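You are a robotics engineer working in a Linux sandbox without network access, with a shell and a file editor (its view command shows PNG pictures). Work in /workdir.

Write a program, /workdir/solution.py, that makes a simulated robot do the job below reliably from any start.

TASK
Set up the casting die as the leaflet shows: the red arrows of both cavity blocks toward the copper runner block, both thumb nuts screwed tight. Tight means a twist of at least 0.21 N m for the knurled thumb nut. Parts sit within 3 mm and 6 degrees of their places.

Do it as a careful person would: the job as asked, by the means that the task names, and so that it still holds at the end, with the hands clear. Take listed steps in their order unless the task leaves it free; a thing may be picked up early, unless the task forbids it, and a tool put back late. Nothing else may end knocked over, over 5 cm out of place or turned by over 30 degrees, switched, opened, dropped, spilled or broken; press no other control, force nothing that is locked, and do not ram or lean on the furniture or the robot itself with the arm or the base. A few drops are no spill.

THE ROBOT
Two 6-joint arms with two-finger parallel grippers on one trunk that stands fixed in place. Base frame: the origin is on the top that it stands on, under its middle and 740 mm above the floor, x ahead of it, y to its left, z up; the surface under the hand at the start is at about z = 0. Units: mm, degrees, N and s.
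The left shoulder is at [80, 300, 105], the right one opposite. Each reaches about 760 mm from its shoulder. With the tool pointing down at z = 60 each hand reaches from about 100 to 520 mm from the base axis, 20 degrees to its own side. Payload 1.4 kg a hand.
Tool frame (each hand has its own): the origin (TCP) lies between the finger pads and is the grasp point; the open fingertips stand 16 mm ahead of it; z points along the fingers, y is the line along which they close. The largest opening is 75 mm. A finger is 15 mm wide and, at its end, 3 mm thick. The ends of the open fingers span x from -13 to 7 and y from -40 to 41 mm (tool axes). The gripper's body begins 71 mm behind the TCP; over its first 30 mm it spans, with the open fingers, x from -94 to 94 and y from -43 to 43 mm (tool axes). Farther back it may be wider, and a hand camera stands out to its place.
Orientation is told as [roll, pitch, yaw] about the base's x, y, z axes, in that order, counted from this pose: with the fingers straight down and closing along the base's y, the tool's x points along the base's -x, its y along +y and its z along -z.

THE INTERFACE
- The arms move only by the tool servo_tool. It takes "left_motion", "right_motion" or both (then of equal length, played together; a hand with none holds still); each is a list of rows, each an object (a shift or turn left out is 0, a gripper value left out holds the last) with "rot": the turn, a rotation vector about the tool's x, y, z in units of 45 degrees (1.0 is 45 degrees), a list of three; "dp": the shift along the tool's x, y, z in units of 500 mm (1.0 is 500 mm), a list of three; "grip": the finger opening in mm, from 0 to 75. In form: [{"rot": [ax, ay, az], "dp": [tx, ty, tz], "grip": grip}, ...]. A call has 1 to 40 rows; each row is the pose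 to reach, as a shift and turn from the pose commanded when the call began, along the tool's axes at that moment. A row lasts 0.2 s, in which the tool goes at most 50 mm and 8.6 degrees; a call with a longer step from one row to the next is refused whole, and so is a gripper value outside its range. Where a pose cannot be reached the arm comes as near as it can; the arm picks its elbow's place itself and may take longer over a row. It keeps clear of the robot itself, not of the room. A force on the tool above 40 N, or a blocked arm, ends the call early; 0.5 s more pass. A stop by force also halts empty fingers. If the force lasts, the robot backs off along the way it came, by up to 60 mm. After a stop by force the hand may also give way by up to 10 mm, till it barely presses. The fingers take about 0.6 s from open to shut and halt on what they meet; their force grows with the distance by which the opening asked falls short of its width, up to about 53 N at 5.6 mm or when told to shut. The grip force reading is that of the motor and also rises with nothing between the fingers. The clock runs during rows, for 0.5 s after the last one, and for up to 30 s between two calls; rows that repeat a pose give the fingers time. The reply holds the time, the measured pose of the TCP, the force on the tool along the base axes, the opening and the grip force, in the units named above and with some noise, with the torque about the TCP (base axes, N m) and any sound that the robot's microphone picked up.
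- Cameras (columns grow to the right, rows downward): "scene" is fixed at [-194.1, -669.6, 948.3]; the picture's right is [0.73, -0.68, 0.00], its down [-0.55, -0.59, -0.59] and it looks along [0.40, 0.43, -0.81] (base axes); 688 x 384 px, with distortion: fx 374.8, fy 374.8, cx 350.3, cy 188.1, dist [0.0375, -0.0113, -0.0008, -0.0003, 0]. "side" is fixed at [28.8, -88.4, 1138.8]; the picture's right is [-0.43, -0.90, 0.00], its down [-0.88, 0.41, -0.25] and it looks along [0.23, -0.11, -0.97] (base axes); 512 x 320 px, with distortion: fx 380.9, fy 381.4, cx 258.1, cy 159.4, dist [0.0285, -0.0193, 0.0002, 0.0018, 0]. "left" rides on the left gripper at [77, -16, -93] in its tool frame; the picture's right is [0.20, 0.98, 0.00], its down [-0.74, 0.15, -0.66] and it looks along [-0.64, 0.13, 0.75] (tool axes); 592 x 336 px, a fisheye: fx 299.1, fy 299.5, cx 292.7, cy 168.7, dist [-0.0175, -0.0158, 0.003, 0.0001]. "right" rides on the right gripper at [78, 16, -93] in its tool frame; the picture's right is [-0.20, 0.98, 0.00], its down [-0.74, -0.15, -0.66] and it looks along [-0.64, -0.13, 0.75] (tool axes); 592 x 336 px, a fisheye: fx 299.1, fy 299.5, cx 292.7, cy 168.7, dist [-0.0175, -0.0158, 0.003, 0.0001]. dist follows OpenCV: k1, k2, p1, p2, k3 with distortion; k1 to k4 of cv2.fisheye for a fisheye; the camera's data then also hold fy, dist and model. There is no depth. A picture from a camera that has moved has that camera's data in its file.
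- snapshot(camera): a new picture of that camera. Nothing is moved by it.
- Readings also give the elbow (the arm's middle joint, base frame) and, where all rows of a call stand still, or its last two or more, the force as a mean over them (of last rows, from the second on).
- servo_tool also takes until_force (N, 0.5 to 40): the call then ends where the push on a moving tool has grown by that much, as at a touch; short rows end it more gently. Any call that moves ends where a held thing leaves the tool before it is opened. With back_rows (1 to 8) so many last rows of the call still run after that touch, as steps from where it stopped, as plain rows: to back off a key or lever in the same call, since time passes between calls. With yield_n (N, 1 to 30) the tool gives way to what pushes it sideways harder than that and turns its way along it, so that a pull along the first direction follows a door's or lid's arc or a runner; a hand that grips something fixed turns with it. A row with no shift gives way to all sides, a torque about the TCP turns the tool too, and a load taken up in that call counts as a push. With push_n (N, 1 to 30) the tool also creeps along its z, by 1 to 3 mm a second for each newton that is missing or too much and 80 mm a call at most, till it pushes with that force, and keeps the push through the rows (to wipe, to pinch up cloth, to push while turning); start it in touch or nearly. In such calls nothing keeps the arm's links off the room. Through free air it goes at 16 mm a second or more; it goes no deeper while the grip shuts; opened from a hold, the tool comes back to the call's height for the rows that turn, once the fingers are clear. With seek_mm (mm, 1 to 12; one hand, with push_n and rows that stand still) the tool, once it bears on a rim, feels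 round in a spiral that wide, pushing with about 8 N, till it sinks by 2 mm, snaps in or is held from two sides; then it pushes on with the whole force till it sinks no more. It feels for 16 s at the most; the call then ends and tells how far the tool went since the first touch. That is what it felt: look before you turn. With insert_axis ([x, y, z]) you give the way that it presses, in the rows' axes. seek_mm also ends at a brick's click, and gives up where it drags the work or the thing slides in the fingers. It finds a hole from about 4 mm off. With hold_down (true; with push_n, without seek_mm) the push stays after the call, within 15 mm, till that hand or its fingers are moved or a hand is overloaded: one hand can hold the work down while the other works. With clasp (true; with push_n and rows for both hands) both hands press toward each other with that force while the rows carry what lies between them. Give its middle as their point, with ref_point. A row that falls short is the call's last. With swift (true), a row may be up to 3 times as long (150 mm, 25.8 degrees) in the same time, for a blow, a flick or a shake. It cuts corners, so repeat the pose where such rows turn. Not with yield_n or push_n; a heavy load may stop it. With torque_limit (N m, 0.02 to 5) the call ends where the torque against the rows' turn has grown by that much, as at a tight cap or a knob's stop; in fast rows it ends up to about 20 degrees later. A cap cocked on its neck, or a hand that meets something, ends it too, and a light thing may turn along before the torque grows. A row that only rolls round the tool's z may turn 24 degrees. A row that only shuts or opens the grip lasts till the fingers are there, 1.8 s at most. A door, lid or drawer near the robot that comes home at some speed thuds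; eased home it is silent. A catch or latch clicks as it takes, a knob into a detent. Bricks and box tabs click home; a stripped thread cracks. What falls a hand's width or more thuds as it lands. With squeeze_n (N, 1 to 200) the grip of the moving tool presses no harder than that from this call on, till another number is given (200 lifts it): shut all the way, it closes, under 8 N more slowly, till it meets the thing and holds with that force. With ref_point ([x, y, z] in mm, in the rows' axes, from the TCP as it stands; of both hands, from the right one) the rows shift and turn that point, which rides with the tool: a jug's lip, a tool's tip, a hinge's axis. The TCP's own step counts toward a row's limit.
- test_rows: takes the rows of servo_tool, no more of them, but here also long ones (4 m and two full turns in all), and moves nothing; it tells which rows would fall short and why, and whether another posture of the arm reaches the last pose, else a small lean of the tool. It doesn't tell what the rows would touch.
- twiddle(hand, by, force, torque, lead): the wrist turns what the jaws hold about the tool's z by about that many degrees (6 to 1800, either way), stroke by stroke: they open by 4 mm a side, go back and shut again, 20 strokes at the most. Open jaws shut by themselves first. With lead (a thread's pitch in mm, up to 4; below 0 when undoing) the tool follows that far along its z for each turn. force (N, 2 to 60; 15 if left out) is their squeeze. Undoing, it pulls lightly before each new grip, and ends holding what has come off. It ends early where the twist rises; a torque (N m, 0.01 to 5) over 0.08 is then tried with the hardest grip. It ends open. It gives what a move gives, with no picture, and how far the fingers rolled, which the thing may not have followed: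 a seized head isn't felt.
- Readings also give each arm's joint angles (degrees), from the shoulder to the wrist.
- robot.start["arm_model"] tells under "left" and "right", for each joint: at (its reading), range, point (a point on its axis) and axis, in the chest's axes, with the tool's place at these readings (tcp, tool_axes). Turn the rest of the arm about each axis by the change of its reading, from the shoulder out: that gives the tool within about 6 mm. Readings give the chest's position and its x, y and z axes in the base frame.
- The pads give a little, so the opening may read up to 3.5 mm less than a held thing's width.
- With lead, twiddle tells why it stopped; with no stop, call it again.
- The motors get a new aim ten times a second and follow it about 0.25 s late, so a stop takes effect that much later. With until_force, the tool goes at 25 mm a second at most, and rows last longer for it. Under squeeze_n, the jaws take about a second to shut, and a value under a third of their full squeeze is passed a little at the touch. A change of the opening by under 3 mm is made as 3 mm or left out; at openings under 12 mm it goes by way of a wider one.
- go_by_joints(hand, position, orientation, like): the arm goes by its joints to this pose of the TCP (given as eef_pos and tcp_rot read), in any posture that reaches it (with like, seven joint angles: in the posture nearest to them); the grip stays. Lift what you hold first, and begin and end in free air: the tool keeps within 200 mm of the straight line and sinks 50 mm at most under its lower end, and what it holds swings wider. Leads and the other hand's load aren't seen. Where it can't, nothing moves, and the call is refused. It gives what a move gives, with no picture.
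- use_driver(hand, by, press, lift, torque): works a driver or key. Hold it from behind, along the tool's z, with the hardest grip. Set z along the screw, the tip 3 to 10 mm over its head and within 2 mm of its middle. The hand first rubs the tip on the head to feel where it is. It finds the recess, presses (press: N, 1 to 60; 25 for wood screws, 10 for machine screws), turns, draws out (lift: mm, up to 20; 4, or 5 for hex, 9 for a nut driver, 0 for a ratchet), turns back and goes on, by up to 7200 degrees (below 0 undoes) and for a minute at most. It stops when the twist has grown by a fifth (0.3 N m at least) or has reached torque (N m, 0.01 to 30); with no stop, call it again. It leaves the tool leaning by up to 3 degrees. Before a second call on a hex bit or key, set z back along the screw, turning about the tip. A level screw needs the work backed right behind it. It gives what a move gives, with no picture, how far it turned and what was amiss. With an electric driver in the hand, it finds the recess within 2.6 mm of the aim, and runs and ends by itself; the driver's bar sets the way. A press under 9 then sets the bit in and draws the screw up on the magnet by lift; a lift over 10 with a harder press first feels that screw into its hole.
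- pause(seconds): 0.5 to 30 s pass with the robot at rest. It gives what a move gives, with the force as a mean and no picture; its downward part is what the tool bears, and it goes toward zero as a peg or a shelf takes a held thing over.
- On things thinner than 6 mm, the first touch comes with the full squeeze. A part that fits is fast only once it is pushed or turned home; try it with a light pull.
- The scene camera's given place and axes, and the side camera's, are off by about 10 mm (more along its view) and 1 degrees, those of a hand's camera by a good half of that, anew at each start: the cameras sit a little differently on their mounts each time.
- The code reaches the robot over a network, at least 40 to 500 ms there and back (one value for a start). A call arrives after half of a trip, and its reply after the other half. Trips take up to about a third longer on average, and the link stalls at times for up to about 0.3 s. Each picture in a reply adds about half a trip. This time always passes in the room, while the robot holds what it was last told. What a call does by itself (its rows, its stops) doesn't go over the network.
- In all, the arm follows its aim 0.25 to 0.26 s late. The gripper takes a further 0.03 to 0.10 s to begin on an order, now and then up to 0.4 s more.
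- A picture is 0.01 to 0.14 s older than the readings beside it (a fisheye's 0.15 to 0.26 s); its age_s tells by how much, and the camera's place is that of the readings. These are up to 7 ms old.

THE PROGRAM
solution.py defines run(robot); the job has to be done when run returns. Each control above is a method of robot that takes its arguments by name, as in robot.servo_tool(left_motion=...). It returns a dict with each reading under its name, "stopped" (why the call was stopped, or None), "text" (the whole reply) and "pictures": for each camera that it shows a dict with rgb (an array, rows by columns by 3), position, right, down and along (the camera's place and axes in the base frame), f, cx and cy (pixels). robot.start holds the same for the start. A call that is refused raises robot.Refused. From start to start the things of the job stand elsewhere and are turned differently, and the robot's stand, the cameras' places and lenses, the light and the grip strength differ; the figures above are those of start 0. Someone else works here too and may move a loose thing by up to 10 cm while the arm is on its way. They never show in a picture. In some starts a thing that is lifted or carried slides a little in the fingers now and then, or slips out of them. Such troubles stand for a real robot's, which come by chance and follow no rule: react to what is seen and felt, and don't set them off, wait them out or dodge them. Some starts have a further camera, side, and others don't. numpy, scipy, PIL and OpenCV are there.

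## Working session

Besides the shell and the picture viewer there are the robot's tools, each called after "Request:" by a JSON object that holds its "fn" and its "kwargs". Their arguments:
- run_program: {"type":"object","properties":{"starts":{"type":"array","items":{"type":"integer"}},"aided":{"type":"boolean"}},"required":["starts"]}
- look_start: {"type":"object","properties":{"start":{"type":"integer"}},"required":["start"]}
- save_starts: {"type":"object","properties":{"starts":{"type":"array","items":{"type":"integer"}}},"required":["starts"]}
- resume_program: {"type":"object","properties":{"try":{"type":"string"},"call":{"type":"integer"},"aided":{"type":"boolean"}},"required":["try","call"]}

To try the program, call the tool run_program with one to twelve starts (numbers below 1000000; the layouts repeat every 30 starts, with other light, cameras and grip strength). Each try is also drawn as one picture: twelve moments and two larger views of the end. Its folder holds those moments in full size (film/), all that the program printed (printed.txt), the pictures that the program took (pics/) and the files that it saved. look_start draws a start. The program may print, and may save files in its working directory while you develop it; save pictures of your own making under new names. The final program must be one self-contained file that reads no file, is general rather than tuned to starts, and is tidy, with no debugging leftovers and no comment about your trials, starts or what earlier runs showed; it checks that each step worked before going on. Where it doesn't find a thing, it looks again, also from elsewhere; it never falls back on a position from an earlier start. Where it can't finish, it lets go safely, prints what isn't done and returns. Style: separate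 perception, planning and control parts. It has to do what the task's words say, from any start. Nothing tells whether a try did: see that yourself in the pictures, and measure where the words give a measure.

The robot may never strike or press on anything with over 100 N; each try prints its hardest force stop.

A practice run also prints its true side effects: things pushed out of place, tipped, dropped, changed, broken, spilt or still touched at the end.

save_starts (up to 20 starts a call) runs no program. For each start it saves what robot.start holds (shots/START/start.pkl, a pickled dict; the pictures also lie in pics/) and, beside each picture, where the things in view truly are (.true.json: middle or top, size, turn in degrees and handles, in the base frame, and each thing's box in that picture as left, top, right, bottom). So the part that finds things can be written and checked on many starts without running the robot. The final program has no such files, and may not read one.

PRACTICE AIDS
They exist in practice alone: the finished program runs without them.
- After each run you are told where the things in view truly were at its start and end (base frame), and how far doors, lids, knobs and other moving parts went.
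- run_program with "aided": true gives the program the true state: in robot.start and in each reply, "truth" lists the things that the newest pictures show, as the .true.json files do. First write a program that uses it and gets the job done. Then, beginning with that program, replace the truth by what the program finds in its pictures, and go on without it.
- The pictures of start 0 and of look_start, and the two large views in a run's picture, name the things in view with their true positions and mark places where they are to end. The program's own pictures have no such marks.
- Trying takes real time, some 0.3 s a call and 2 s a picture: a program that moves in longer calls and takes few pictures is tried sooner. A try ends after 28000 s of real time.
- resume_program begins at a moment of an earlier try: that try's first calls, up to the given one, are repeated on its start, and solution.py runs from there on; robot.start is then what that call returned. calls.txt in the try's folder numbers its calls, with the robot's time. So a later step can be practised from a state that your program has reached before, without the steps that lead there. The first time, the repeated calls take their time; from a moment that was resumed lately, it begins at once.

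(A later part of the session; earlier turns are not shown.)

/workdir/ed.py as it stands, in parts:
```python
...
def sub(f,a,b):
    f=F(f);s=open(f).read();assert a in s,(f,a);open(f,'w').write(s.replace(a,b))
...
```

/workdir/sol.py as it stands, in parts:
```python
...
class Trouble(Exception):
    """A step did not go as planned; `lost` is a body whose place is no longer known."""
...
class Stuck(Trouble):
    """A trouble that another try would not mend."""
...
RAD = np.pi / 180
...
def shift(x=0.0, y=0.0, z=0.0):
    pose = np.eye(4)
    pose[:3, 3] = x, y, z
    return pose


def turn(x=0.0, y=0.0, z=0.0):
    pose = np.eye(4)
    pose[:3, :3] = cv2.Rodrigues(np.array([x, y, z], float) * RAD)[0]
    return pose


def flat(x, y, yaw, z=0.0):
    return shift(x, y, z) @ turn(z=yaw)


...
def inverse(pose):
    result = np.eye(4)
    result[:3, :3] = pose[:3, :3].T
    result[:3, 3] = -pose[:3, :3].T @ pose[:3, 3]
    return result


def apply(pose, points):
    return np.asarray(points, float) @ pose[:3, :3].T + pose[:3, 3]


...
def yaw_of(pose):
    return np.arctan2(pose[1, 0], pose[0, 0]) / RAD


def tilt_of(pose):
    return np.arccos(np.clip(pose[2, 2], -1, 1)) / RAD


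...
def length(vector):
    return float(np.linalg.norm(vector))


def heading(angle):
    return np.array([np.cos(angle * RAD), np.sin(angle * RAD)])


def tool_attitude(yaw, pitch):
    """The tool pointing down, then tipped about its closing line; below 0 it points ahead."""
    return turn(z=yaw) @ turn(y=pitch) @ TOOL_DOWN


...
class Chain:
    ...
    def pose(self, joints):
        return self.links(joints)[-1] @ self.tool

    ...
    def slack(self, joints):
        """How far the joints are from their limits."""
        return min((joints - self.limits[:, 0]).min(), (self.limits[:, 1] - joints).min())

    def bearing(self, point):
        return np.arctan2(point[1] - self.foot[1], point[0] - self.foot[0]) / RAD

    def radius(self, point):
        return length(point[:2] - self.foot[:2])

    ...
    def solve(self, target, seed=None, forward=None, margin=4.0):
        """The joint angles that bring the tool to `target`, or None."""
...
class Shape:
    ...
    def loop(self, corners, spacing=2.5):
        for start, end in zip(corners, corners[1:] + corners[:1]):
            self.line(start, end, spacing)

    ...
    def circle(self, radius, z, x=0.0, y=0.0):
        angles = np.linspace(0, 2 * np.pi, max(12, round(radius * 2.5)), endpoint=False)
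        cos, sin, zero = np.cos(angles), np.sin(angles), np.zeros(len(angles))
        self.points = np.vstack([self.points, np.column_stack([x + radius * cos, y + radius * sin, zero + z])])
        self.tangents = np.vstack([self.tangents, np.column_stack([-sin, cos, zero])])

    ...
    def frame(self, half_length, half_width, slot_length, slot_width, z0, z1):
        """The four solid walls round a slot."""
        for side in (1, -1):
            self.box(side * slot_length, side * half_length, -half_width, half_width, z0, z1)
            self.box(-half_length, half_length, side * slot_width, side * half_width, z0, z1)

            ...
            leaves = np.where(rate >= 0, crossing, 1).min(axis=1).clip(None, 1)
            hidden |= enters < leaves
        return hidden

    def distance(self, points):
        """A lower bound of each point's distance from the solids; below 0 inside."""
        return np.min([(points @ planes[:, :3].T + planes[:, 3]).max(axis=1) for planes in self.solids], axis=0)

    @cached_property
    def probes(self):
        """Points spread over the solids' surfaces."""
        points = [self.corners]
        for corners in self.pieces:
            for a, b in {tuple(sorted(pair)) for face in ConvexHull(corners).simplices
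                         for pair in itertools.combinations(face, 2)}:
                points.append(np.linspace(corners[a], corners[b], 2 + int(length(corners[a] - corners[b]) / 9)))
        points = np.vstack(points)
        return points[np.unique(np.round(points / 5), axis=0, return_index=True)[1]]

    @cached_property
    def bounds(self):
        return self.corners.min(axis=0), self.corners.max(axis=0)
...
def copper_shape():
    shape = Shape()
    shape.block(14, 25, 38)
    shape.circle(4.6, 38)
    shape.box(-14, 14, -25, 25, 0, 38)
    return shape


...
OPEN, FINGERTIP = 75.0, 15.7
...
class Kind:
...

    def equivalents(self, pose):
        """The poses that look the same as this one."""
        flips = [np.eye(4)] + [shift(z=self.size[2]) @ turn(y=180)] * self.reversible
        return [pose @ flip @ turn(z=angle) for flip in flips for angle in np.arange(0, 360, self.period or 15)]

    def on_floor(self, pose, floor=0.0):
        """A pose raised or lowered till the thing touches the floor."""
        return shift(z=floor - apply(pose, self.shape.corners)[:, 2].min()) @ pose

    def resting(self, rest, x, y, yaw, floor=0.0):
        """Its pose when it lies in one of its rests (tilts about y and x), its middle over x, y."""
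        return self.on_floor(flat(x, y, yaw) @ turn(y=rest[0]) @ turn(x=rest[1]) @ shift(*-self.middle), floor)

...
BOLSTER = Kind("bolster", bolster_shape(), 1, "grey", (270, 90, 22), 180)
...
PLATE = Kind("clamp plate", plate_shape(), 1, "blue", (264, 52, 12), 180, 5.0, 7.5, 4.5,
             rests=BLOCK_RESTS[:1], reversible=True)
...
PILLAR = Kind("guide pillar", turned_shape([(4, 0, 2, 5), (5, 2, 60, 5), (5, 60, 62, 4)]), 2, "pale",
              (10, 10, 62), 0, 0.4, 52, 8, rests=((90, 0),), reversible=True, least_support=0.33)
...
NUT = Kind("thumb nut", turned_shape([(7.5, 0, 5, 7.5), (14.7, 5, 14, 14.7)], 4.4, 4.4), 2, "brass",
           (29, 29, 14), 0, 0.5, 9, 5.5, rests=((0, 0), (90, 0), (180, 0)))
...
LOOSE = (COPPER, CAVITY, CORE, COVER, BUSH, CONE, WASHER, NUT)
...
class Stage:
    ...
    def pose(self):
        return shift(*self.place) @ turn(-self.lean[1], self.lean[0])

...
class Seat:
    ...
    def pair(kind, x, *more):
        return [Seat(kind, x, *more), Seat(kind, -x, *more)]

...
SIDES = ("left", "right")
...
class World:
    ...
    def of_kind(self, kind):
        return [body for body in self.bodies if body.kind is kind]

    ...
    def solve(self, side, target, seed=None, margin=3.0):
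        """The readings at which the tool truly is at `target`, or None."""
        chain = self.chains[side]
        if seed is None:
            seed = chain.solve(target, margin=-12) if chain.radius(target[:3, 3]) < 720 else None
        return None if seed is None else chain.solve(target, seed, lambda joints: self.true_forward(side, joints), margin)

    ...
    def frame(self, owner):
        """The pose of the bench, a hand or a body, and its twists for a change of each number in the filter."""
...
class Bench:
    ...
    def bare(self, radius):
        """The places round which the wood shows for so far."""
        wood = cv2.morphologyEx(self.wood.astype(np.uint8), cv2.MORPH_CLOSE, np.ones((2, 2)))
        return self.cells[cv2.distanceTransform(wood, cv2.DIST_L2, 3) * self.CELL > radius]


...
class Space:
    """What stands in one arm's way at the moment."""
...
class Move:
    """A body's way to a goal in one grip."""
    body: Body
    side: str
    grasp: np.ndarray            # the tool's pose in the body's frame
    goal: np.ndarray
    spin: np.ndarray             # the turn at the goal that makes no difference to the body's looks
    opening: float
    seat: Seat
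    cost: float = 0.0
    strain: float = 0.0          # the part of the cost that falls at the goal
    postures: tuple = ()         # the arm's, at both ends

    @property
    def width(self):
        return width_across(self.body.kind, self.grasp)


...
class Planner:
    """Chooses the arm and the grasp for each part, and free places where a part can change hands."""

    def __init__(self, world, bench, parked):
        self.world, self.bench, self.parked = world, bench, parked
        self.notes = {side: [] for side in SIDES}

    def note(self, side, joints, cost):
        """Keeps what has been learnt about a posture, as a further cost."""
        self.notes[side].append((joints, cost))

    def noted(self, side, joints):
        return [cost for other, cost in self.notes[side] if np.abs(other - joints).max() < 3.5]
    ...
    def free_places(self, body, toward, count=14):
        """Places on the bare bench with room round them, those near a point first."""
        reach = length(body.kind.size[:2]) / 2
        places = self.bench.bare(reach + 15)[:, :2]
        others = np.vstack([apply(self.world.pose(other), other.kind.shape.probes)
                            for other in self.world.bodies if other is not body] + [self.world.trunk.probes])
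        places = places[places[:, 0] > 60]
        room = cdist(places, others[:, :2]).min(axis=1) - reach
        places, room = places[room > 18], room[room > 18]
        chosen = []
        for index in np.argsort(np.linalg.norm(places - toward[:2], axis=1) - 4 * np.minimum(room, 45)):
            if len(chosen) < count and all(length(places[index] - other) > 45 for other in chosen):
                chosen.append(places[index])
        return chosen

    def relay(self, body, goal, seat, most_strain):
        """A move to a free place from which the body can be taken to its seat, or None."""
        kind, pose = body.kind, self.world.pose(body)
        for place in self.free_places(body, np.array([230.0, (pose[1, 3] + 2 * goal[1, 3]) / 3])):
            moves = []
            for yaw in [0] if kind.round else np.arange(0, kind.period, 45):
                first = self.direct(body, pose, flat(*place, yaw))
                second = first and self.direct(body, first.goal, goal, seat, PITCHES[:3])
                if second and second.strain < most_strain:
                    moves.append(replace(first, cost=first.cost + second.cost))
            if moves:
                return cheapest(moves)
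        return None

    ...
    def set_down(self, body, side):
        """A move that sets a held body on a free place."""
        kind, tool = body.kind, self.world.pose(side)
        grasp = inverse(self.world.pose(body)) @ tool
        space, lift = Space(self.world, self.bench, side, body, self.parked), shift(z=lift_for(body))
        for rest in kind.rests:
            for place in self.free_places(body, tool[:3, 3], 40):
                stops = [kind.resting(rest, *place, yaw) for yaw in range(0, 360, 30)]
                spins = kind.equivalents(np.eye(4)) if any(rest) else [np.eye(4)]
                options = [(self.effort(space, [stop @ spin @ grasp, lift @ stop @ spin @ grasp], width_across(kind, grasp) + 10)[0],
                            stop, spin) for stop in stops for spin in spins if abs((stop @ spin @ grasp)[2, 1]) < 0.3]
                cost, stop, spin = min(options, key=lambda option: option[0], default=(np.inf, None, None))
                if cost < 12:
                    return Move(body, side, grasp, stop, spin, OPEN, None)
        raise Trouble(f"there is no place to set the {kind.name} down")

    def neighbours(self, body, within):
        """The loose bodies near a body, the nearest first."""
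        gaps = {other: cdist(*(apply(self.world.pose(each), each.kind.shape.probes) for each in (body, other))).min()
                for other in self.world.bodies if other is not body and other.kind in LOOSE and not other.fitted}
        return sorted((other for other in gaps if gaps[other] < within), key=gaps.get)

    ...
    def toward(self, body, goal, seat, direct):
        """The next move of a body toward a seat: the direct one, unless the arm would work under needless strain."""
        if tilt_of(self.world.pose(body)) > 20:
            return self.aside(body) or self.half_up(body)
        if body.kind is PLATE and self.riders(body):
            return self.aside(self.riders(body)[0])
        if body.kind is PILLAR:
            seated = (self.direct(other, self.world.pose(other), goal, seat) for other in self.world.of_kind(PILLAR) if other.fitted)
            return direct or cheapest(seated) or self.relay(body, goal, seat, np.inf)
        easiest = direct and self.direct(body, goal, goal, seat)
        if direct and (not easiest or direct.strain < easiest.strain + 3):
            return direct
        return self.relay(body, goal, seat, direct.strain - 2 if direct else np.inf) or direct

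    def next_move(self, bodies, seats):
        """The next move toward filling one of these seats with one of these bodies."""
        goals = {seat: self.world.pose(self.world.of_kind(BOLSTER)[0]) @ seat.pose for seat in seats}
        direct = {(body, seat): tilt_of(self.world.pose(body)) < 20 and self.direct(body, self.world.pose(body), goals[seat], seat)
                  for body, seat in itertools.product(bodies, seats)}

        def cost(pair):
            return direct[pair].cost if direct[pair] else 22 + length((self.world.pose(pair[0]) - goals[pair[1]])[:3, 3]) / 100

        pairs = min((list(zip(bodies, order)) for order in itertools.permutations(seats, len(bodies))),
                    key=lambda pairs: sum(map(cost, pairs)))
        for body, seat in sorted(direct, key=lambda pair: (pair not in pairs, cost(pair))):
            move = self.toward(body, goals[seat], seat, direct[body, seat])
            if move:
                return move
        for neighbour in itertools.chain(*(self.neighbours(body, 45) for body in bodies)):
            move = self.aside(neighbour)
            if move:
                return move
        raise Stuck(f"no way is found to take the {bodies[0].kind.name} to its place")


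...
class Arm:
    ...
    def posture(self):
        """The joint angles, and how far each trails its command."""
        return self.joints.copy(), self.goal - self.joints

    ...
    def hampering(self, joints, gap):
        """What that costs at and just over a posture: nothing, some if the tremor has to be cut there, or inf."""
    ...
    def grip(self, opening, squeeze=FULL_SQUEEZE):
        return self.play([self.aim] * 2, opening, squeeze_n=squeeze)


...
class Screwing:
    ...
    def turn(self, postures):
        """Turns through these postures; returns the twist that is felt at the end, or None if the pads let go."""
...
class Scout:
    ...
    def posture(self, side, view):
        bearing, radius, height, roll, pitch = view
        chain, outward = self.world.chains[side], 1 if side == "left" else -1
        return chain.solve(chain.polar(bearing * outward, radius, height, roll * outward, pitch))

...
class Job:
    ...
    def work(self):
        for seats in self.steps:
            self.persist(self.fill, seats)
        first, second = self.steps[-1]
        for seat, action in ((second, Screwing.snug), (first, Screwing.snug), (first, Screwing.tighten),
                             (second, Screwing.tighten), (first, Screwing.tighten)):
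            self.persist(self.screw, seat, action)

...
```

```bash
cd /workdir && ls runs 2>/dev/null | tail -3; ls -d */ | head -30; for d in $(ls -d tries/042* 2>/dev/null); do echo "== $d"; grep -E "Trouble|Stopped|Not done|set up" $d/printed.txt | cut -c1-130 | uniq -c | head -8; done; cat dev/dbg.py; cat t20.py
```

```text
042_start84
042_start86
042_start87
__pycache__/
dev/
pics/
runs/
shots/
src/
src_042/
start0/
v/
def _wrap(cls,name,after):
    f=getattr(cls,name)
    def g(s,*a,**k):
        r=f(s,*a,**k);after(s,r,*a,**k);return r
    setattr(cls,name,g)
def _n(): return _R[0].base+len(_R[0].log)
def _fl(x): return '['+' '.join(f'{v:.1f}' for v in x)+']'
_cur=[None]
def _look(s,r,*b):
    if b: draw(s,str(_n()),b)
    L(' ',_n(),'look',sum(r.values()),'/',len(r),' '.join(_ms.get(k,'-') for k in b),'MISS' if b and not r.get(b[0]) else '',_fl(_cur[0].offset()) if _cur[0] else '',f'gap {s.arm.gap} w {s.arm.weight:.1f}')
_ms={}
def _m(s,r,p,b): _ms[b]=f'{r.support:.2f}/{r.seen:.2f}' if r else '-'
_wrap(Eyes,'match',_m)
_hl=Hand.look
def _pre(s,*b):
    f=io.BytesIO();_P(f).dump((0,(s.world,s.side,s.arm.posture,s.arm.gap,b)));open(f'ck_look{_n()+1}.pkl','wb').write(_zl.compress(f.getvalue(),1))
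    return _hl(s,*b)
import io
Hand.look=_pre
_wrap(Hand,'look',_look)
def _ease(s,r,*a,**k):
    if _cur[0] and 'push' in k: L('   ',_n(),'stage',_fl(_cur[0].offset()),_fl(s.arm.force))
_wrap(Hand,'ease',_ease)
def _init(s,r,*a): _cur[0]=s
_wrap(Fitting,'__init__',_init)
_take=Hand.take
def _t(s,m):
    _cur[0]=None;L(_n(),'TAKE',m.body.kind.name,m.side,'pitch',round(180-tilt_of(m.grasp)),'cost',round(m.cost,1),round(m.strain,1),'seat' if m.seat else 'relay',_fl(s.world.pose(m.body)[:3,3]));_take(s,m)
Hand.take=_t
_wrap(Fitting,'attempt',lambda s,r,st:L('  attempt',r,_fl(st[0].lean)))
def L(*a):
    with open('trace.txt','a') as f: print(*a,file=f)
_job=[None]
def _hook(cls,name):
    f=getattr(cls,name)
    def g(s,*a,**k):
        _job[0]=s;save(s,str(_n()));return f(s,*a,**k)
    setattr(cls,name,g)
_hook(Job,'loose')
_rc=Job.recover
def _recover(s,t):
    _cur[0]=None;L(_n(),'TROUBLE',t);print('  at',_n());save((s,t),'t'+str(_n()));return _rc(s,t)
Job.recover=_recover
_wrap(Screwing,'turn',lambda s,r,p:L('   ',_n(),'turn',len(p),r and round(r,2),'h',round(s.height,1),s.arm.torque[2],s.arm.squeeze))
_wrap(Screwing,'__init__',lambda *a:_cur.__setitem__(0,None))
_wrap(Screwing,'tighten',lambda s,r:L(_n(),'TIGHT',round(s.twist,2)))
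_wrap(Arm,'hampering',lambda s,r,j,g:r and L(' ',_n(),'hamper',s.side,r,_fl(j)))
_call=Arm.call
def _c(s,*a,**k):
    _call(s,*a,**k)
    if s.reply['stopped']: L(' ',_n(),'STOPPED',s.reply['stopped'])
    m=re.search(r'out of reach.*?\((.*?)\)',s.reply['text'])
    if m: L(' ',_n(),'SHORT',m[1][:90])
    for l in s.reply['text'].split('\n'):
        if re.search('sound|heard|thud|click',l): L(' ',_n(),'SOUND',l[:90])
Arm.call=_c
from t15 import *
def fake(s):
    st=pickle.load(open(f'shots/{s}/start.pkl','rb'));arms,W=setup(st)
    T={}
    for f in sorted(glob.glob(f'shots/{s}/pics/*true.json')):
        for t in json.load(open(f))['things']: T[(t['name'],tuple(t['centre']))]=t
    for t in T.values():
        k=NAME[t['name']];pose=shift(*t['centre'])@turn(z=t['yaw'])@turn(y=t['tilt'] if t['tilt']>10 else 0)@shift(*-k.middle)
        if k is BOLSTER: pose[2,3]=0
        if k is STAND: pose[2,3]=0
        W.add(k,pose)
    if not W.of_kind(BOLSTER): W.add(BOLSTER,flat(*pickle.load(open('v/bol.pkl','rb'))[s],-90))
    if not W.of_kind(STAND) and len(W.of_kind(PILLAR))==2:
        a,b=sorted((W.pose(x)[:3,3] for x in W.of_kind(PILLAR)),key=lambda p:p[0]);d=(b-a)/length(b-a)
        W.add(STAND,flat(*(a+85*d)[:2],np.arctan2(d[1],d[0])/RAD))
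    bo=W.pose(W.of_kind(BOLSTER)[0])[:3,3]
    B=Bench();d=B.cells-bo;B.wood=(abs(d[...,1])<700)&(d[...,0]<435)&(d[...,0]>-395);B.other=~B.wood
    leaf=(abs(d[...,1])<200)&(d[...,0]>225);B.wood&=~leaf;B.other|=leaf;B.top=B.wood;B.find_clutter(W);B.ahead=bo[0]+435;B.left=bo[1]+700;B.right=bo[1]-700
    parked={}
    for a in arms.values(): W.set_posture(a.side,a.chain.solve(a.chain.polar(0,170,150)),np.zeros(6))
    for s_,a in arms.items():
        ps=[a.chain.solve(a.chain.polar(v[0]*(1 if s_=='left' else -1),170,150)) for v in PARKINGS];sp=Space(W,B,s_)
        parked[s_]=max(ps,key=lambda j:sp.room(j,OPEN)[0])
    for s_ in SIDES: W.set_posture(s_,parked[s_],np.zeros(6))
    return arms,W,B,parked
if __name__=='__main__':
  for s in map(int,sys.argv[1:]):
    arms,W,B,parked=fake(s);P=Planner(W,B,parked);out=[];t=time.time()
    for seats in leaflet():
        for i in range(7):
            free=[x for x in seats if not x.body];bodies=[b for b in W.of_kind(seats[0].kind) if not b.fitted]
            if not free or not bodies: break
            t1=time.time()
            try: m=P.next_move(bodies,free)
            except Trouble: out.append('FAIL '+seats[0].kind.name);break
            t1=time.time()-t1
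            sp=Space(W,B,m.side,m.body,parked);pose=W.pose(m.body)
            q0=W.solve(m.side,shift(z=lift_for(m.body))@pose@m.grasp)
            q1=W.solve(m.side,(m.goal@shift(*m.seat.lane[0]) if m.seat else shift(z=lift_for(m.body))@m.goal)@m.spin@m.grasp)
            r=sp.route(q0,q1,m.width,(m.body.kind.shape,inverse(m.grasp))) if q0 is not None and q1 is not None else None
            r0=Space(W,B,m.side,None,parked).route(parked[m.side],q0,m.opening) if q0 is not None else None
            pitch=180-tilt_of(m.grasp)
            if r is None or r0 is None or not m.seat or pitch>25 or m.cost>13 or m.body.fitted: out.append(f"{m.body.kind.name.split()[-1][:3] if 'block' not in m.body.kind.name else m.body.kind.name[:3]}:{m.side[0]}p{pitch:.0f}c{m.cost:.0f}s{m.strain:.0f}"+('' if m.seat else 'R')+('T' if m.body.fitted else '')+('NOROUTE' if r is None else '')+('NOGO' if r0 is None else '')+(f'({t1:.0f}s)' if t1>6 else ''))
            W.put(m.body,m.goal)
            for x in seats:
                if x.body is m.body: x.body=None
            if m.seat: m.seat.body=m.body;m.body.fitted=True
        else: out.append('LOOP')
    print(s,W.pose(W.of_kind(BOLSTER)[0])[:2,3],round(time.time()-t),' '.join(out),flush=True)
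```

```bash
cd /workdir && for d in runs/042_start{63,66,74,80,87}; do echo "== $d"; grep -E "Trouble|Stopped|Not done|set up" $d/printed.txt | cut -c1-130 | uniq -c | head -8; done; echo; grep -l "slipped" runs/*/printed.txt | tr '\n' ' '; for f in $(grep -l "slipped" runs/0[34]*/trace.txt | grep -v 041_); do echo "== $f"; grep -B4 -m1 "slipped" $f | cut -c1-150; done
```

```text
== runs/042_start63
      7 Trouble: the copper runner block isn't where it was
      1 Stopped: the copper runner block isn't where it was
      1 Not done: copper runner block not in place, cavity block not in place, cavity block not in place, slot core not in place, slot cor
== runs/042_start66
      1 Trouble: the cavity block isn't where it was
      1 Trouble: the right arm can't reach a pose
      1 Trouble: the right arm was stopped: stopped in row 10 (right hand): the force on the tool passed its limit at 40 N (the readings a
      7 Trouble: the right arm can't reach a pose
      1 Stopped: the right arm can't reach a pose
      1 Not done: thumb nut not tight
== runs/042_start74
      1 Trouble: the copper runner block isn't where it was
      1 Stopped: no way is found to take the cover block to its place
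      1 Not done: cover block not in place, guide pillar not in place, guide pillar not in place, clamp plate not in place, sprue bush not
== runs/042_start80
      1 Trouble: the slot core slipped out of the hand
      6 Trouble: the slot core isn't where it was
      1 Stopped: the slot core isn't where it was
      1 Not done: slot core not in place, cover block not in place, cover block not in place, guide pillar not in place, guide pillar not 
== runs/042_start87
      1 Trouble: a move of the left arm was refused: row 2 steps farther than a row can; nothing moved
      7 Trouble: the thumb nut isn't where it was
      1 Stopped: the thumb nut isn't where it was
      1 Not done: thumb nut not in place, thumb nut not tight, thumb nut not tight

runs/030_start32/printed.txt runs/030_start52/printed.txt runs/042_start76/printed.txt runs/042_start80/printed.txt == runs/030_start32/trace.txt
  97 look 6 / 6 0.61/1.00   gap 69.9 w 0.0
  99 look 5 / 5 0.61/1.00   gap 69.9 w 0.0
  102 STOPPED stopped in row 6 (right hand): the held thing left the tool; the commanded pose is now the measured one
  102 SOUND heard: thud
102 TROUBLE the cavity block slipped out of the hand
== runs/030_start52/trace.txt
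  465 look 3 / 3 0.52/1.00   gap 49.3 w 0.0
  467 look 3 / 3 0.53/1.00   gap 49.3 w 0.0
  469 look 3 / 3 0.51/1.00   gap 49.3 w 0.0
  472 STOPPED stopped in row 4 (left hand): the held thing left the tool; the commanded pose is now the measured one
472 TROUBLE the thumb nut slipped out of the hand
== runs/042_start76/trace.txt
  470 look 4 / 4 0.82/0.68   gap 71.6 w 0.0
  472 look 5 / 5 0.76/0.68   gap 71.6 w 0.0
  474 look 3 / 3 0.76/0.69   gap 71.6 w 0.0
  476 STOPPED stopped in row 15 (right hand): the held thing left the tool; the commanded pose is now the measured one
476 TROUBLE the clamp plate slipped out of the hand
== runs/042_start80/trace.txt
  247 look 2 / 2 0.70/1.00   gap 57.7 w 0.0
  250 look 2 / 2 0.70/1.00   gap 57.7 w 0.0
  253 look 2 / 2 0.70/1.00   gap 57.7 w 0.0
  256 STOPPED stopped in row 12 (left hand): the held thing left the tool; the commanded pose is now the measured one
256 TROUBLE the slot core slipped out of the hand
```

```bash
cd /workdir && cat ed.py && cp -r src src_pre_planner && cat > src/52_planner.py <<'EOF'
# ======================================================================================
# Planning: grasps
# ======================================================================================

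PITCHES = (0, -10, 10, -20, 20, -30, 30, -37, 37, -42)
MOST_SLANT = 38.0
FINGERTIP_ENDS = np.array([-4.4, 6.7])    # along the tool's x


def toppled(pose):
    return 20 < tilt_of(pose)


def grasp_of(kind, closing, pitch, lean=0.0):
    """The tool's pose in a standing body's frame. A pitched hand holds it higher, by as much as the fingertips dip."""
    dip = heading(abs(pitch)) @ (kind.bite, FINGERTIP_ENDS[1]) - kind.bite
    return (shift(z=kind.grip_height + max(dip - 0.5, 0)) @ turn(z=closing) @ turn(x=lean) @ tool_attitude(0, pitch)
            @ shift(z=kind.bite - FINGERTIP))


def turning_grasp(kind, closing, pitch):
    """A grasp in which a body can be turned over: the fingertips keep off every side that it may lie on."""
    attitude = tool_attitude(closing, pitch)
    point = np.array([0, 0, kind.grip_height]) if kind.round else kind.middle
    across, ahead = attitude[:3, 0], attitude[:3, 2]
    to_sides = np.array(kind.size) / 2 - np.sign(ahead) * (point - kind.middle) - 2

    def bite(aside):
        ends = np.outer(aside + FINGERTIP_ENDS, across * np.sign(ahead)).max(axis=0)
        return min(kind.bite, *((to_sides - ends)[abs(ahead) > 0.1] / abs(ahead[abs(ahead) > 0.1])))

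    aside = max((-1.15, -3.3, 1.0), key=bite)
    return shift(*point) @ attitude @ shift(aside, 0, bite(aside) - FINGERTIP)


def closings_of(kind):
    return np.arange(0, kind.period, 90) if not kind.round and kind.size[0] < OPEN - 5 else kind.closings


# The grasps to choose from, each with a cost of its own and the least that its slant will add to that.

@lru_cache
def fitting_grasps(kind):
    return [(grasp_of(kind, closing, pitch), 0.0, abs(pitch) / 12)
            for pitch, closing in itertools.product(PITCHES[:1 if kind is NUT else None], kind.closings)]


@lru_cache
def plain_grasps(kind):
    return [(grasp_of(kind, closing, pitch), 3.0 * (closing not in kind.closings), abs(pitch) / 12)
            for pitch, closing in itertools.product(PITCHES, closings_of(kind))]


@lru_cache
def awkward_grasps(kind):
    """Grasps that are steeply pitched or not square to the body, for one that can't be reached otherwise."""
    askew = [(0, 0), (0, 12), (0, -12)] + [(twist, lean) for twist in (15, -15) for lean in (0, 12, -12) if not kind.round]
    grasps = [(grasp_of(kind, closing + twist, pitch, lean), (abs(twist) + abs(lean)) / 6, abs(pitch) / 12)
              for (twist, lean), pitch, closing in itertools.product(askew, PITCHES + (42, -46, 46), closings_of(kind))]
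    return [each for each in grasps if width_across(kind, each[0]) < OPEN - 5]


@lru_cache
def turning_grasps(kind):
    pitches = [pitch for pitch in np.arange(-180, 180, 7.5) if abs(pitch) <= 90 or not kind.reversible]
    return [(turning_grasp(kind, closing, pitch), 3.0 * (closing not in kind.closings), 0.0)
            for pitch, closing in itertools.product(sorted(pitches, key=abs), closings_of(kind))]


def skew_of(kind, grasp):
    """By how much the line along which the fingers close is not square to the body's sides."""
    line = np.abs(grasp[:2, 1])
    return np.arccos(min(length(line) if kind.round else line.max(), 1)) / RAD


def width_across(kind, grasp):
    cos, sin = heading(skew_of(kind, grasp))
    return (kind.size[np.abs(grasp[:2, 1]).argmax()] + np.ptp(FINGERTIP_ENDS) * sin) / cos


def depth_of(kind, pose, grasp):
    """How far the fingertips reach below a body's top."""
    tips = apply(pose @ grasp, [(x, 0, FINGERTIP) for x in FINGERTIP_ENDS])
    return apply(pose, kind.shape.corners)[:, 2].max() - tips[:, 2].min()


def lift_for(kind, pose, grasp):
    return max(42.0 if kind is PILLAR else 32.0, depth_of(kind, pose, grasp) + 14)


def tipped(kind, pose, grasp):
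    """The pose in which a body is let go of: short of its rest, if that spares the hand a steep slant."""
    tool = pose @ grasp
    slant = np.arctan2(tool[2, 0], -tool[2, 2]) / RAD
    spared = np.clip(slant - np.clip(slant, -MOST_SLANT, MOST_SLANT), -kind.tipping, kind.tipping)
    return kind.on_floor(tool @ turn(y=-spared) @ inverse(grasp)) if spared else pose


# ======================================================================================
# Planning: moves
# ======================================================================================


@dataclass
class Move:
    """A body's way to a goal in one grip."""
    body: Body
    side: str
    grasp: np.ndarray            # the tool's pose in the body's frame
    goal: np.ndarray
    spin: np.ndarray             # the turn at the goal that makes no difference to the body's looks
    opening: float
    seat: Seat
    cost: float = 0.0
    strain: float = 0.0          # the part of the cost that falls at the goal
    postures: tuple = ()         # the arm's, at both ends

    @property
    def width(self):
        return width_across(self.body.kind, self.grasp)

    @property
    def askew(self):
        return skew_of(self.body.kind, self.grasp) > 3


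def cheapest(moves):
    return min(filter(None, moves), key=lambda move: move.cost, default=None)


class Planner:
    """Chooses the arm and the grasp for each part, and free places where a part can change hands.

    `hampering(side, joints, gap)` tells what the robot's guard against meeting itself costs at a posture.
    """

    def __init__(self, world, bench, parked, hampering):
        self.world, self.bench, self.parked, self.hampering = world, bench, parked, hampering
        self.notes = {side: [] for side in SIDES}
        self.known = {}

    def note(self, side, joints, cost):
        """Keeps what has been learnt about a posture, as a further cost."""
        self.notes[side].append((joints, cost))

    def noted(self, side, joints, gap):
        def costs():
            return [cost for other, cost in self.notes[side] if np.abs(other - joints).max() < 2.5]

        if not costs():
            self.note(side, joints, self.hampering(side, joints, gap))
        return sum(costs())

    def recall(self, key, work):
        """Works a thing out only once while a move is being chosen."""
        if key not in self.known:
            self.known[key] = work()
        return self.known[key]

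    def effort(self, space, tools, gap):
        """What it costs to bring the hand through these poses, and the postures at both ends; inf if it can't."""
        postures = []
        for tool in tools:
            postures.append(self.world.solve(space.side, tool, postures[-1] if postures else None, margin=4.5))
            if postures[-1] is None:
                return np.inf, ()
        ends, cramp = (postures[0], postures[-1]), 0.0
        for joints in ends:
            room, below = space.room(joints, gap)
            if min(room, below) < 1.5:
                return np.inf, ()
            cramp = max(cramp, 12 / room + max(0, 5 - below) / 2 + max(0, 12 - space.chain.slack(joints)) ** 2 / 30)
        joints, tool = postures[0], tools[0]
        reach = space.chain.radius(tool[:3, 3]) / 200 + max(0, 72 - joints[2]) / 12 + max(0, joints[2] - 125) / 8
        return cramp + reach + (180 - tilt_of(tool)) / 24 + abs(tool[2, 1]) * 15 + abs(joints[5]) / 200, ends

    def best_way(self, body, side, grasps, gap, pose, seat=None, leaving=False):
        """Of grasps that look alike, the cheapest for taking a body at a pose or `leaving` it there: cost, posture, grasp."""
        def tools(grasp):
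            if seat:
                return [pose @ shift(*point) @ grasp for point in [(0, 0, 0), *seat.lane[::-1]]]
            tool = (tipped(body.kind, pose, grasp) if leaving else pose) @ grasp
            return [tool, shift(z=lift_for(body.kind, pose, grasp)) @ tool]

        def choose():
            space = self.recall((body, side), lambda: Space(self.world, self.bench, side, body, self.parked))
            options = [(*self.effort(space, tools(grasp), gap), grasp) for grasp in grasps
                       if abs((pose @ grasp)[2, 1]) < 0.25 and (pose @ grasp)[2, 2] < (-0.45 if leaving else -0.66)]
            best = (np.inf, None, None)
            for cost, ends, grasp in sorted(options, key=lambda option: option[0]):
                for joints in ends:
                    cost += self.noted(side, joints, gap) / 2 if cost < best[0] else 0
                if cost < best[0]:
                    best = (cost, ends[0], grasp)
            return best

        return self.recall((body, side, grasps[0].tobytes(), gap, pose.tobytes(), seat, leaving), choose)

    def direct(self, body, pose, goal, grasps, seat=None):
        """The best move that takes a body from a pose to a goal in one of these grasps, or None."""
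        kind, best = body.kind, None
        for side in sorted(SIDES, key=lambda side: self.world.chains[side].radius(pose[:3, 3])):
            for spare, (grasp, cost, slant) in itertools.product((20, 11), grasps):
                cost, bound = cost + (spare < 20), best.cost if best else np.inf
                if cost + slant + 3 > bound:
                    continue
                width, alike = width_across(kind, grasp), kind.spins @ grasp
                opening = min(width + spare, OPEN)
                taking, start, take = self.best_way(body, side, alike, opening, pose)
                if cost + taking + 1.5 < bound:
                    strain, end, leave = self.best_way(body, side, alike, width + 10, goal, seat, leaving=True)
                    if cost + taking + strain < bound:
                        best = Move(body, side, take, goal, leave @ inverse(take), opening, seat, cost + taking + strain,
                                    strain, (start, end))
        return best

    def to_seat(self, body, pose, seat):
        """The move that takes a body from a pose straight to a seat, or None. Only a pillar need not stand for it."""
        if toppled(pose) and body.kind is not PILLAR:
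            return None
        grasps = (turning_grasps if toppled(pose) else fitting_grasps)(body.kind)
        return self.direct(body, pose, self.goal_of(seat), grasps, seat)

    def goal_of(self, seat):
        return self.world.pose(self.world.of_kind(BOLSTER)[0]) @ seat.pose

    def free_places(self, body, toward, count):
        """Places on the bare bench with room round them, those near a point first."""
        reach = length(body.kind.size) / 2
        places = self.bench.bare(reach + 15)[:, :2]
        others = np.vstack([apply(self.world.pose(other), other.kind.shape.probes)
                            for other in self.world.bodies if other is not body] + [self.world.trunk.probes])
        places = places[places[:, 0] > 60]
        room = cdist(places, others[:, :2]).min(axis=1) - reach
        places, room = places[room > 18], room[room > 18]
        chosen = []
        for index in np.argsort(np.linalg.norm(places - toward[:2], axis=1) - 4 * np.minimum(room, 45)):
            if len(chosen) < count and all(length(places[index] - other) > 45 for other in chosen):
                chosen.append(places[index])
        return chosen

    def sites(self, body, rest, toward, count):
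        """For each of some free places, the poses in which a body may be laid there in a rest."""
        kind = body.kind
        for place in self.free_places(body, toward, count):
            ahead = self.world.chains[SIDES[place[1] < 0]].bearing(place)
            yaws = np.arange(0, 360, 90) if any(rest) else [0] if kind.round else np.arange(0, kind.period, 45)
            yield [kind.resting(rest, *place, ahead + yaw) for yaw in yaws]

    def via(self, body, grasps, sites, onward):
        """The best move to the first of these sites that will do; `onward` tells what is left to pay after a move."""
        for site in sites:
            moves = [self.direct(body, self.world.pose(body), goal, grasps) for goal in site]
            move = cheapest(replace(move, cost=move.cost + onward(move)) for move in moves if move)
            if move and move.cost < np.inf:
                return move
        return None

    def relay(self, body, seat, grasps, most_strain=np.inf, rest=(0, 0)):
        """A move to a free place from which the body can be taken to its seat, or None."""
        def onward(first):
            second = self.to_seat(body, first.goal, seat)
            return second.cost if second and second.strain < most_strain else np.inf

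        toward = np.array([230.0, (self.world.pose(body)[1, 3] + 2 * self.goal_of(seat)[1, 3]) / 3])
        return self.via(body, grasps, self.sites(body, rest, toward, 14), onward)

    def beside(self, body):
        """A handy point for the arm on a body's side of the bench."""
        return np.array([280.0, np.clip(self.world.pose(body)[1, 3], -450, 450)])

    def aside(self, body, grasps, away=40):
        """A move that stands a body on a free place some way from where it is, or None."""
        def onward(move):
            return 0 if move.strain < 12 and length((move.goal - self.world.pose(body))[:2, 3]) >= away else np.inf

        return self.via(body, grasps, self.sites(body, (0, 0), self.beside(body), 8), onward)

    def righting(self, body, seat):
        """A move that stands a toppled body up, or else lays it so that the next move can; or None."""
        kind, grasps = body.kind, turning_grasps(body.kind)

        def onward(first):
            second = self.via_standing(body, first.goal)
            return second.cost if second else np.inf

        if kind is PILLAR:
            return self.relay(body, seat, grasps, rest=kind.rests[0])
        sites = (site for rest in kind.rests if 90 in np.abs(rest) for site in self.sites(body, rest, self.beside(body), 5))
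        return self.aside(body, grasps, 0) or self.via(body, grasps, sites, onward)

    def via_standing(self, body, pose):
        """The move that stands a body up where it lies, or None."""
        x, y, _ = apply(pose, body.kind.middle)
        return cheapest(self.direct(body, pose, flat(x, y, yaw_of(pose @ turn(z=90)) + yaw), turning_grasps(body.kind))
                        for yaw in (0, 90))

    def set_down(self, body, side):
        """A move that sets a held body on a free place."""
        self.known = {}
        kind, tool = body.kind, self.world.pose(side)
        grasp = inverse(self.world.pose(body)) @ tool
        rests = sorted({(0, 0), *kind.rests[:1], *(rest for rest in kind.rests if 90 in np.abs(rest))},
                       key=lambda rest: (rest not in kind.rests, any(rest)))
        for rest in rests:
            for site in self.sites(body, rest, tool[:3, 3], 25):
                ways = [(*self.best_way(body, side, kind.spins @ grasp, width_across(kind, grasp) + 10, goal, leaving=True), goal)
                        for goal in site]
                cost, _, leave, goal = min(ways, key=lambda way: way[0])
                if cost < 14:
                    return Move(body, side, grasp, goal, leave @ inverse(grasp), OPEN, None)
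        raise Trouble(f"there is no place to set the {kind.name} down")

    def neighbours(self, body, within):
        """The loose bodies near a body, the nearest first."""
        gaps = {other: cdist(*(apply(self.world.pose(each), each.kind.shape.probes) for each in (body, other))).min()
                for other in self.world.bodies if other is not body and other.kind in LOOSE and not other.fitted}
        return sorted((other for other in gaps if gaps[other] < within), key=gaps.get)

    def out_of_the_way(self, body):
        return self.aside(body, (turning_grasps if toppled(self.world.pose(body)) else plain_grasps)(body.kind))

    def toward(self, body, seat, direct):
        """The next move of a body toward a seat: the direct one, unless the arm would work under needless strain."""
        kind, goal = body.kind, self.goal_of(seat)
        if toppled(self.world.pose(body)):
            return direct or self.righting(body, seat)
        for rider in self.neighbours(body, 25) if kind is PLATE else []:
            if apply(self.world.pose(rider), rider.kind.shape.corners)[:, 2].min() > PLATE.size[2] / 2:
                return self.out_of_the_way(rider) or self.aside(rider, awkward_grasps(rider.kind))
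        if kind is PILLAR:
            seated = (self.to_seat(other, self.world.pose(other), seat) for other in self.world.of_kind(PILLAR) if other.fitted)
            return direct or cheapest(seated) or self.relay(body, seat, plain_grasps(kind))
        easiest = direct and self.to_seat(body, goal, seat)
        if direct and (not easiest or direct.strain < easiest.strain + 3):
            return direct
        return self.relay(body, seat, plain_grasps(kind), direct.strain - 2 if direct else np.inf) or direct

    def next_move(self, bodies, seats):
        """The next move toward filling one of these seats with one of these bodies."""
        self.known = {}
        direct = {(body, seat): self.to_seat(body, self.world.pose(body), seat) for body, seat in itertools.product(bodies, seats)}

        def cost(pair):
            way = length((self.world.pose(pair[0]) - self.goal_of(pair[1]))[:3, 3])
            return direct[pair].cost if direct[pair] else 22 + way / 100

        pairs = min((list(zip(bodies, order)) for order in itertools.permutations(seats, len(bodies))),
                    key=lambda pairs: sum(map(cost, pairs)))
        moves = itertools.chain(
            (self.toward(*pair, direct[pair]) for pair in sorted(direct, key=lambda pair: (pair not in pairs, cost(pair)))),
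            (self.out_of_the_way(neighbour) for body in bodies for neighbour in self.neighbours(body, 20)),
            (self.aside(body, awkward_grasps(body.kind)) for body in bodies),
            (self.out_of_the_way(neighbour) for body in bodies for neighbour in self.neighbours(body, 60)))
        move = next(filter(None, moves), None)
        if not move:
            raise Stuck(f"no way is found to take the {bodies[0].kind.name} to its place")
        return move
EOF
cat > /tmp/e1.py <<'EOF'
from ed import *
sub('24','''    def equivalents(self, pose):
        """The poses that look the same as this one."""
        flips = [np.eye(4)] + [shift(z=self.size[2]) @ turn(y=180)] * self.reversible
        return [pose @ flip @ turn(z=angle) for flip in flips for angle in np.arange(0, 360, self.period or 15)]
''','''    @cached_property
    def spins(self):
        """The turns after which it looks the same."""
        flips = [np.eye(4)] + [shift(z=self.size[2]) @ turn(y=180)] * self.reversible
        return np.array([flip @ turn(z=angle) for flip in flips for angle in np.arange(0, 360, self.period or 15)])
''')
sub('22','''    shape.circle(4.6, 38)
''','''    shape.circle(4.6, 38)
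    for x in (-14, 14):
        shape.loop([(x, *(2.8 * heading(angle) + (0, 25))) for angle in range(0, 360, 60)])
''')
EOF
python3 /tmp/e1.py; grep -n "equivalents" src/*.py dev/*.py | head
```

```text
import os;os.chdir('/workdir')
import glob
def F(k): return glob.glob(f'src/{k}*')[0] if not os.path.exists(k) else k
def sub(f,a,b):
    f=F(f);s=open(f).read();assert a in s,(f,a);open(f,'w').write(s.replace(a,b))
def between(f,a,b,new):
    f=F(f);s=open(f).read();i=s.index(a);j=s.index(b,i+1) if b else len(s);open(f,'w').write(s[:i]+new+s[j:])
```

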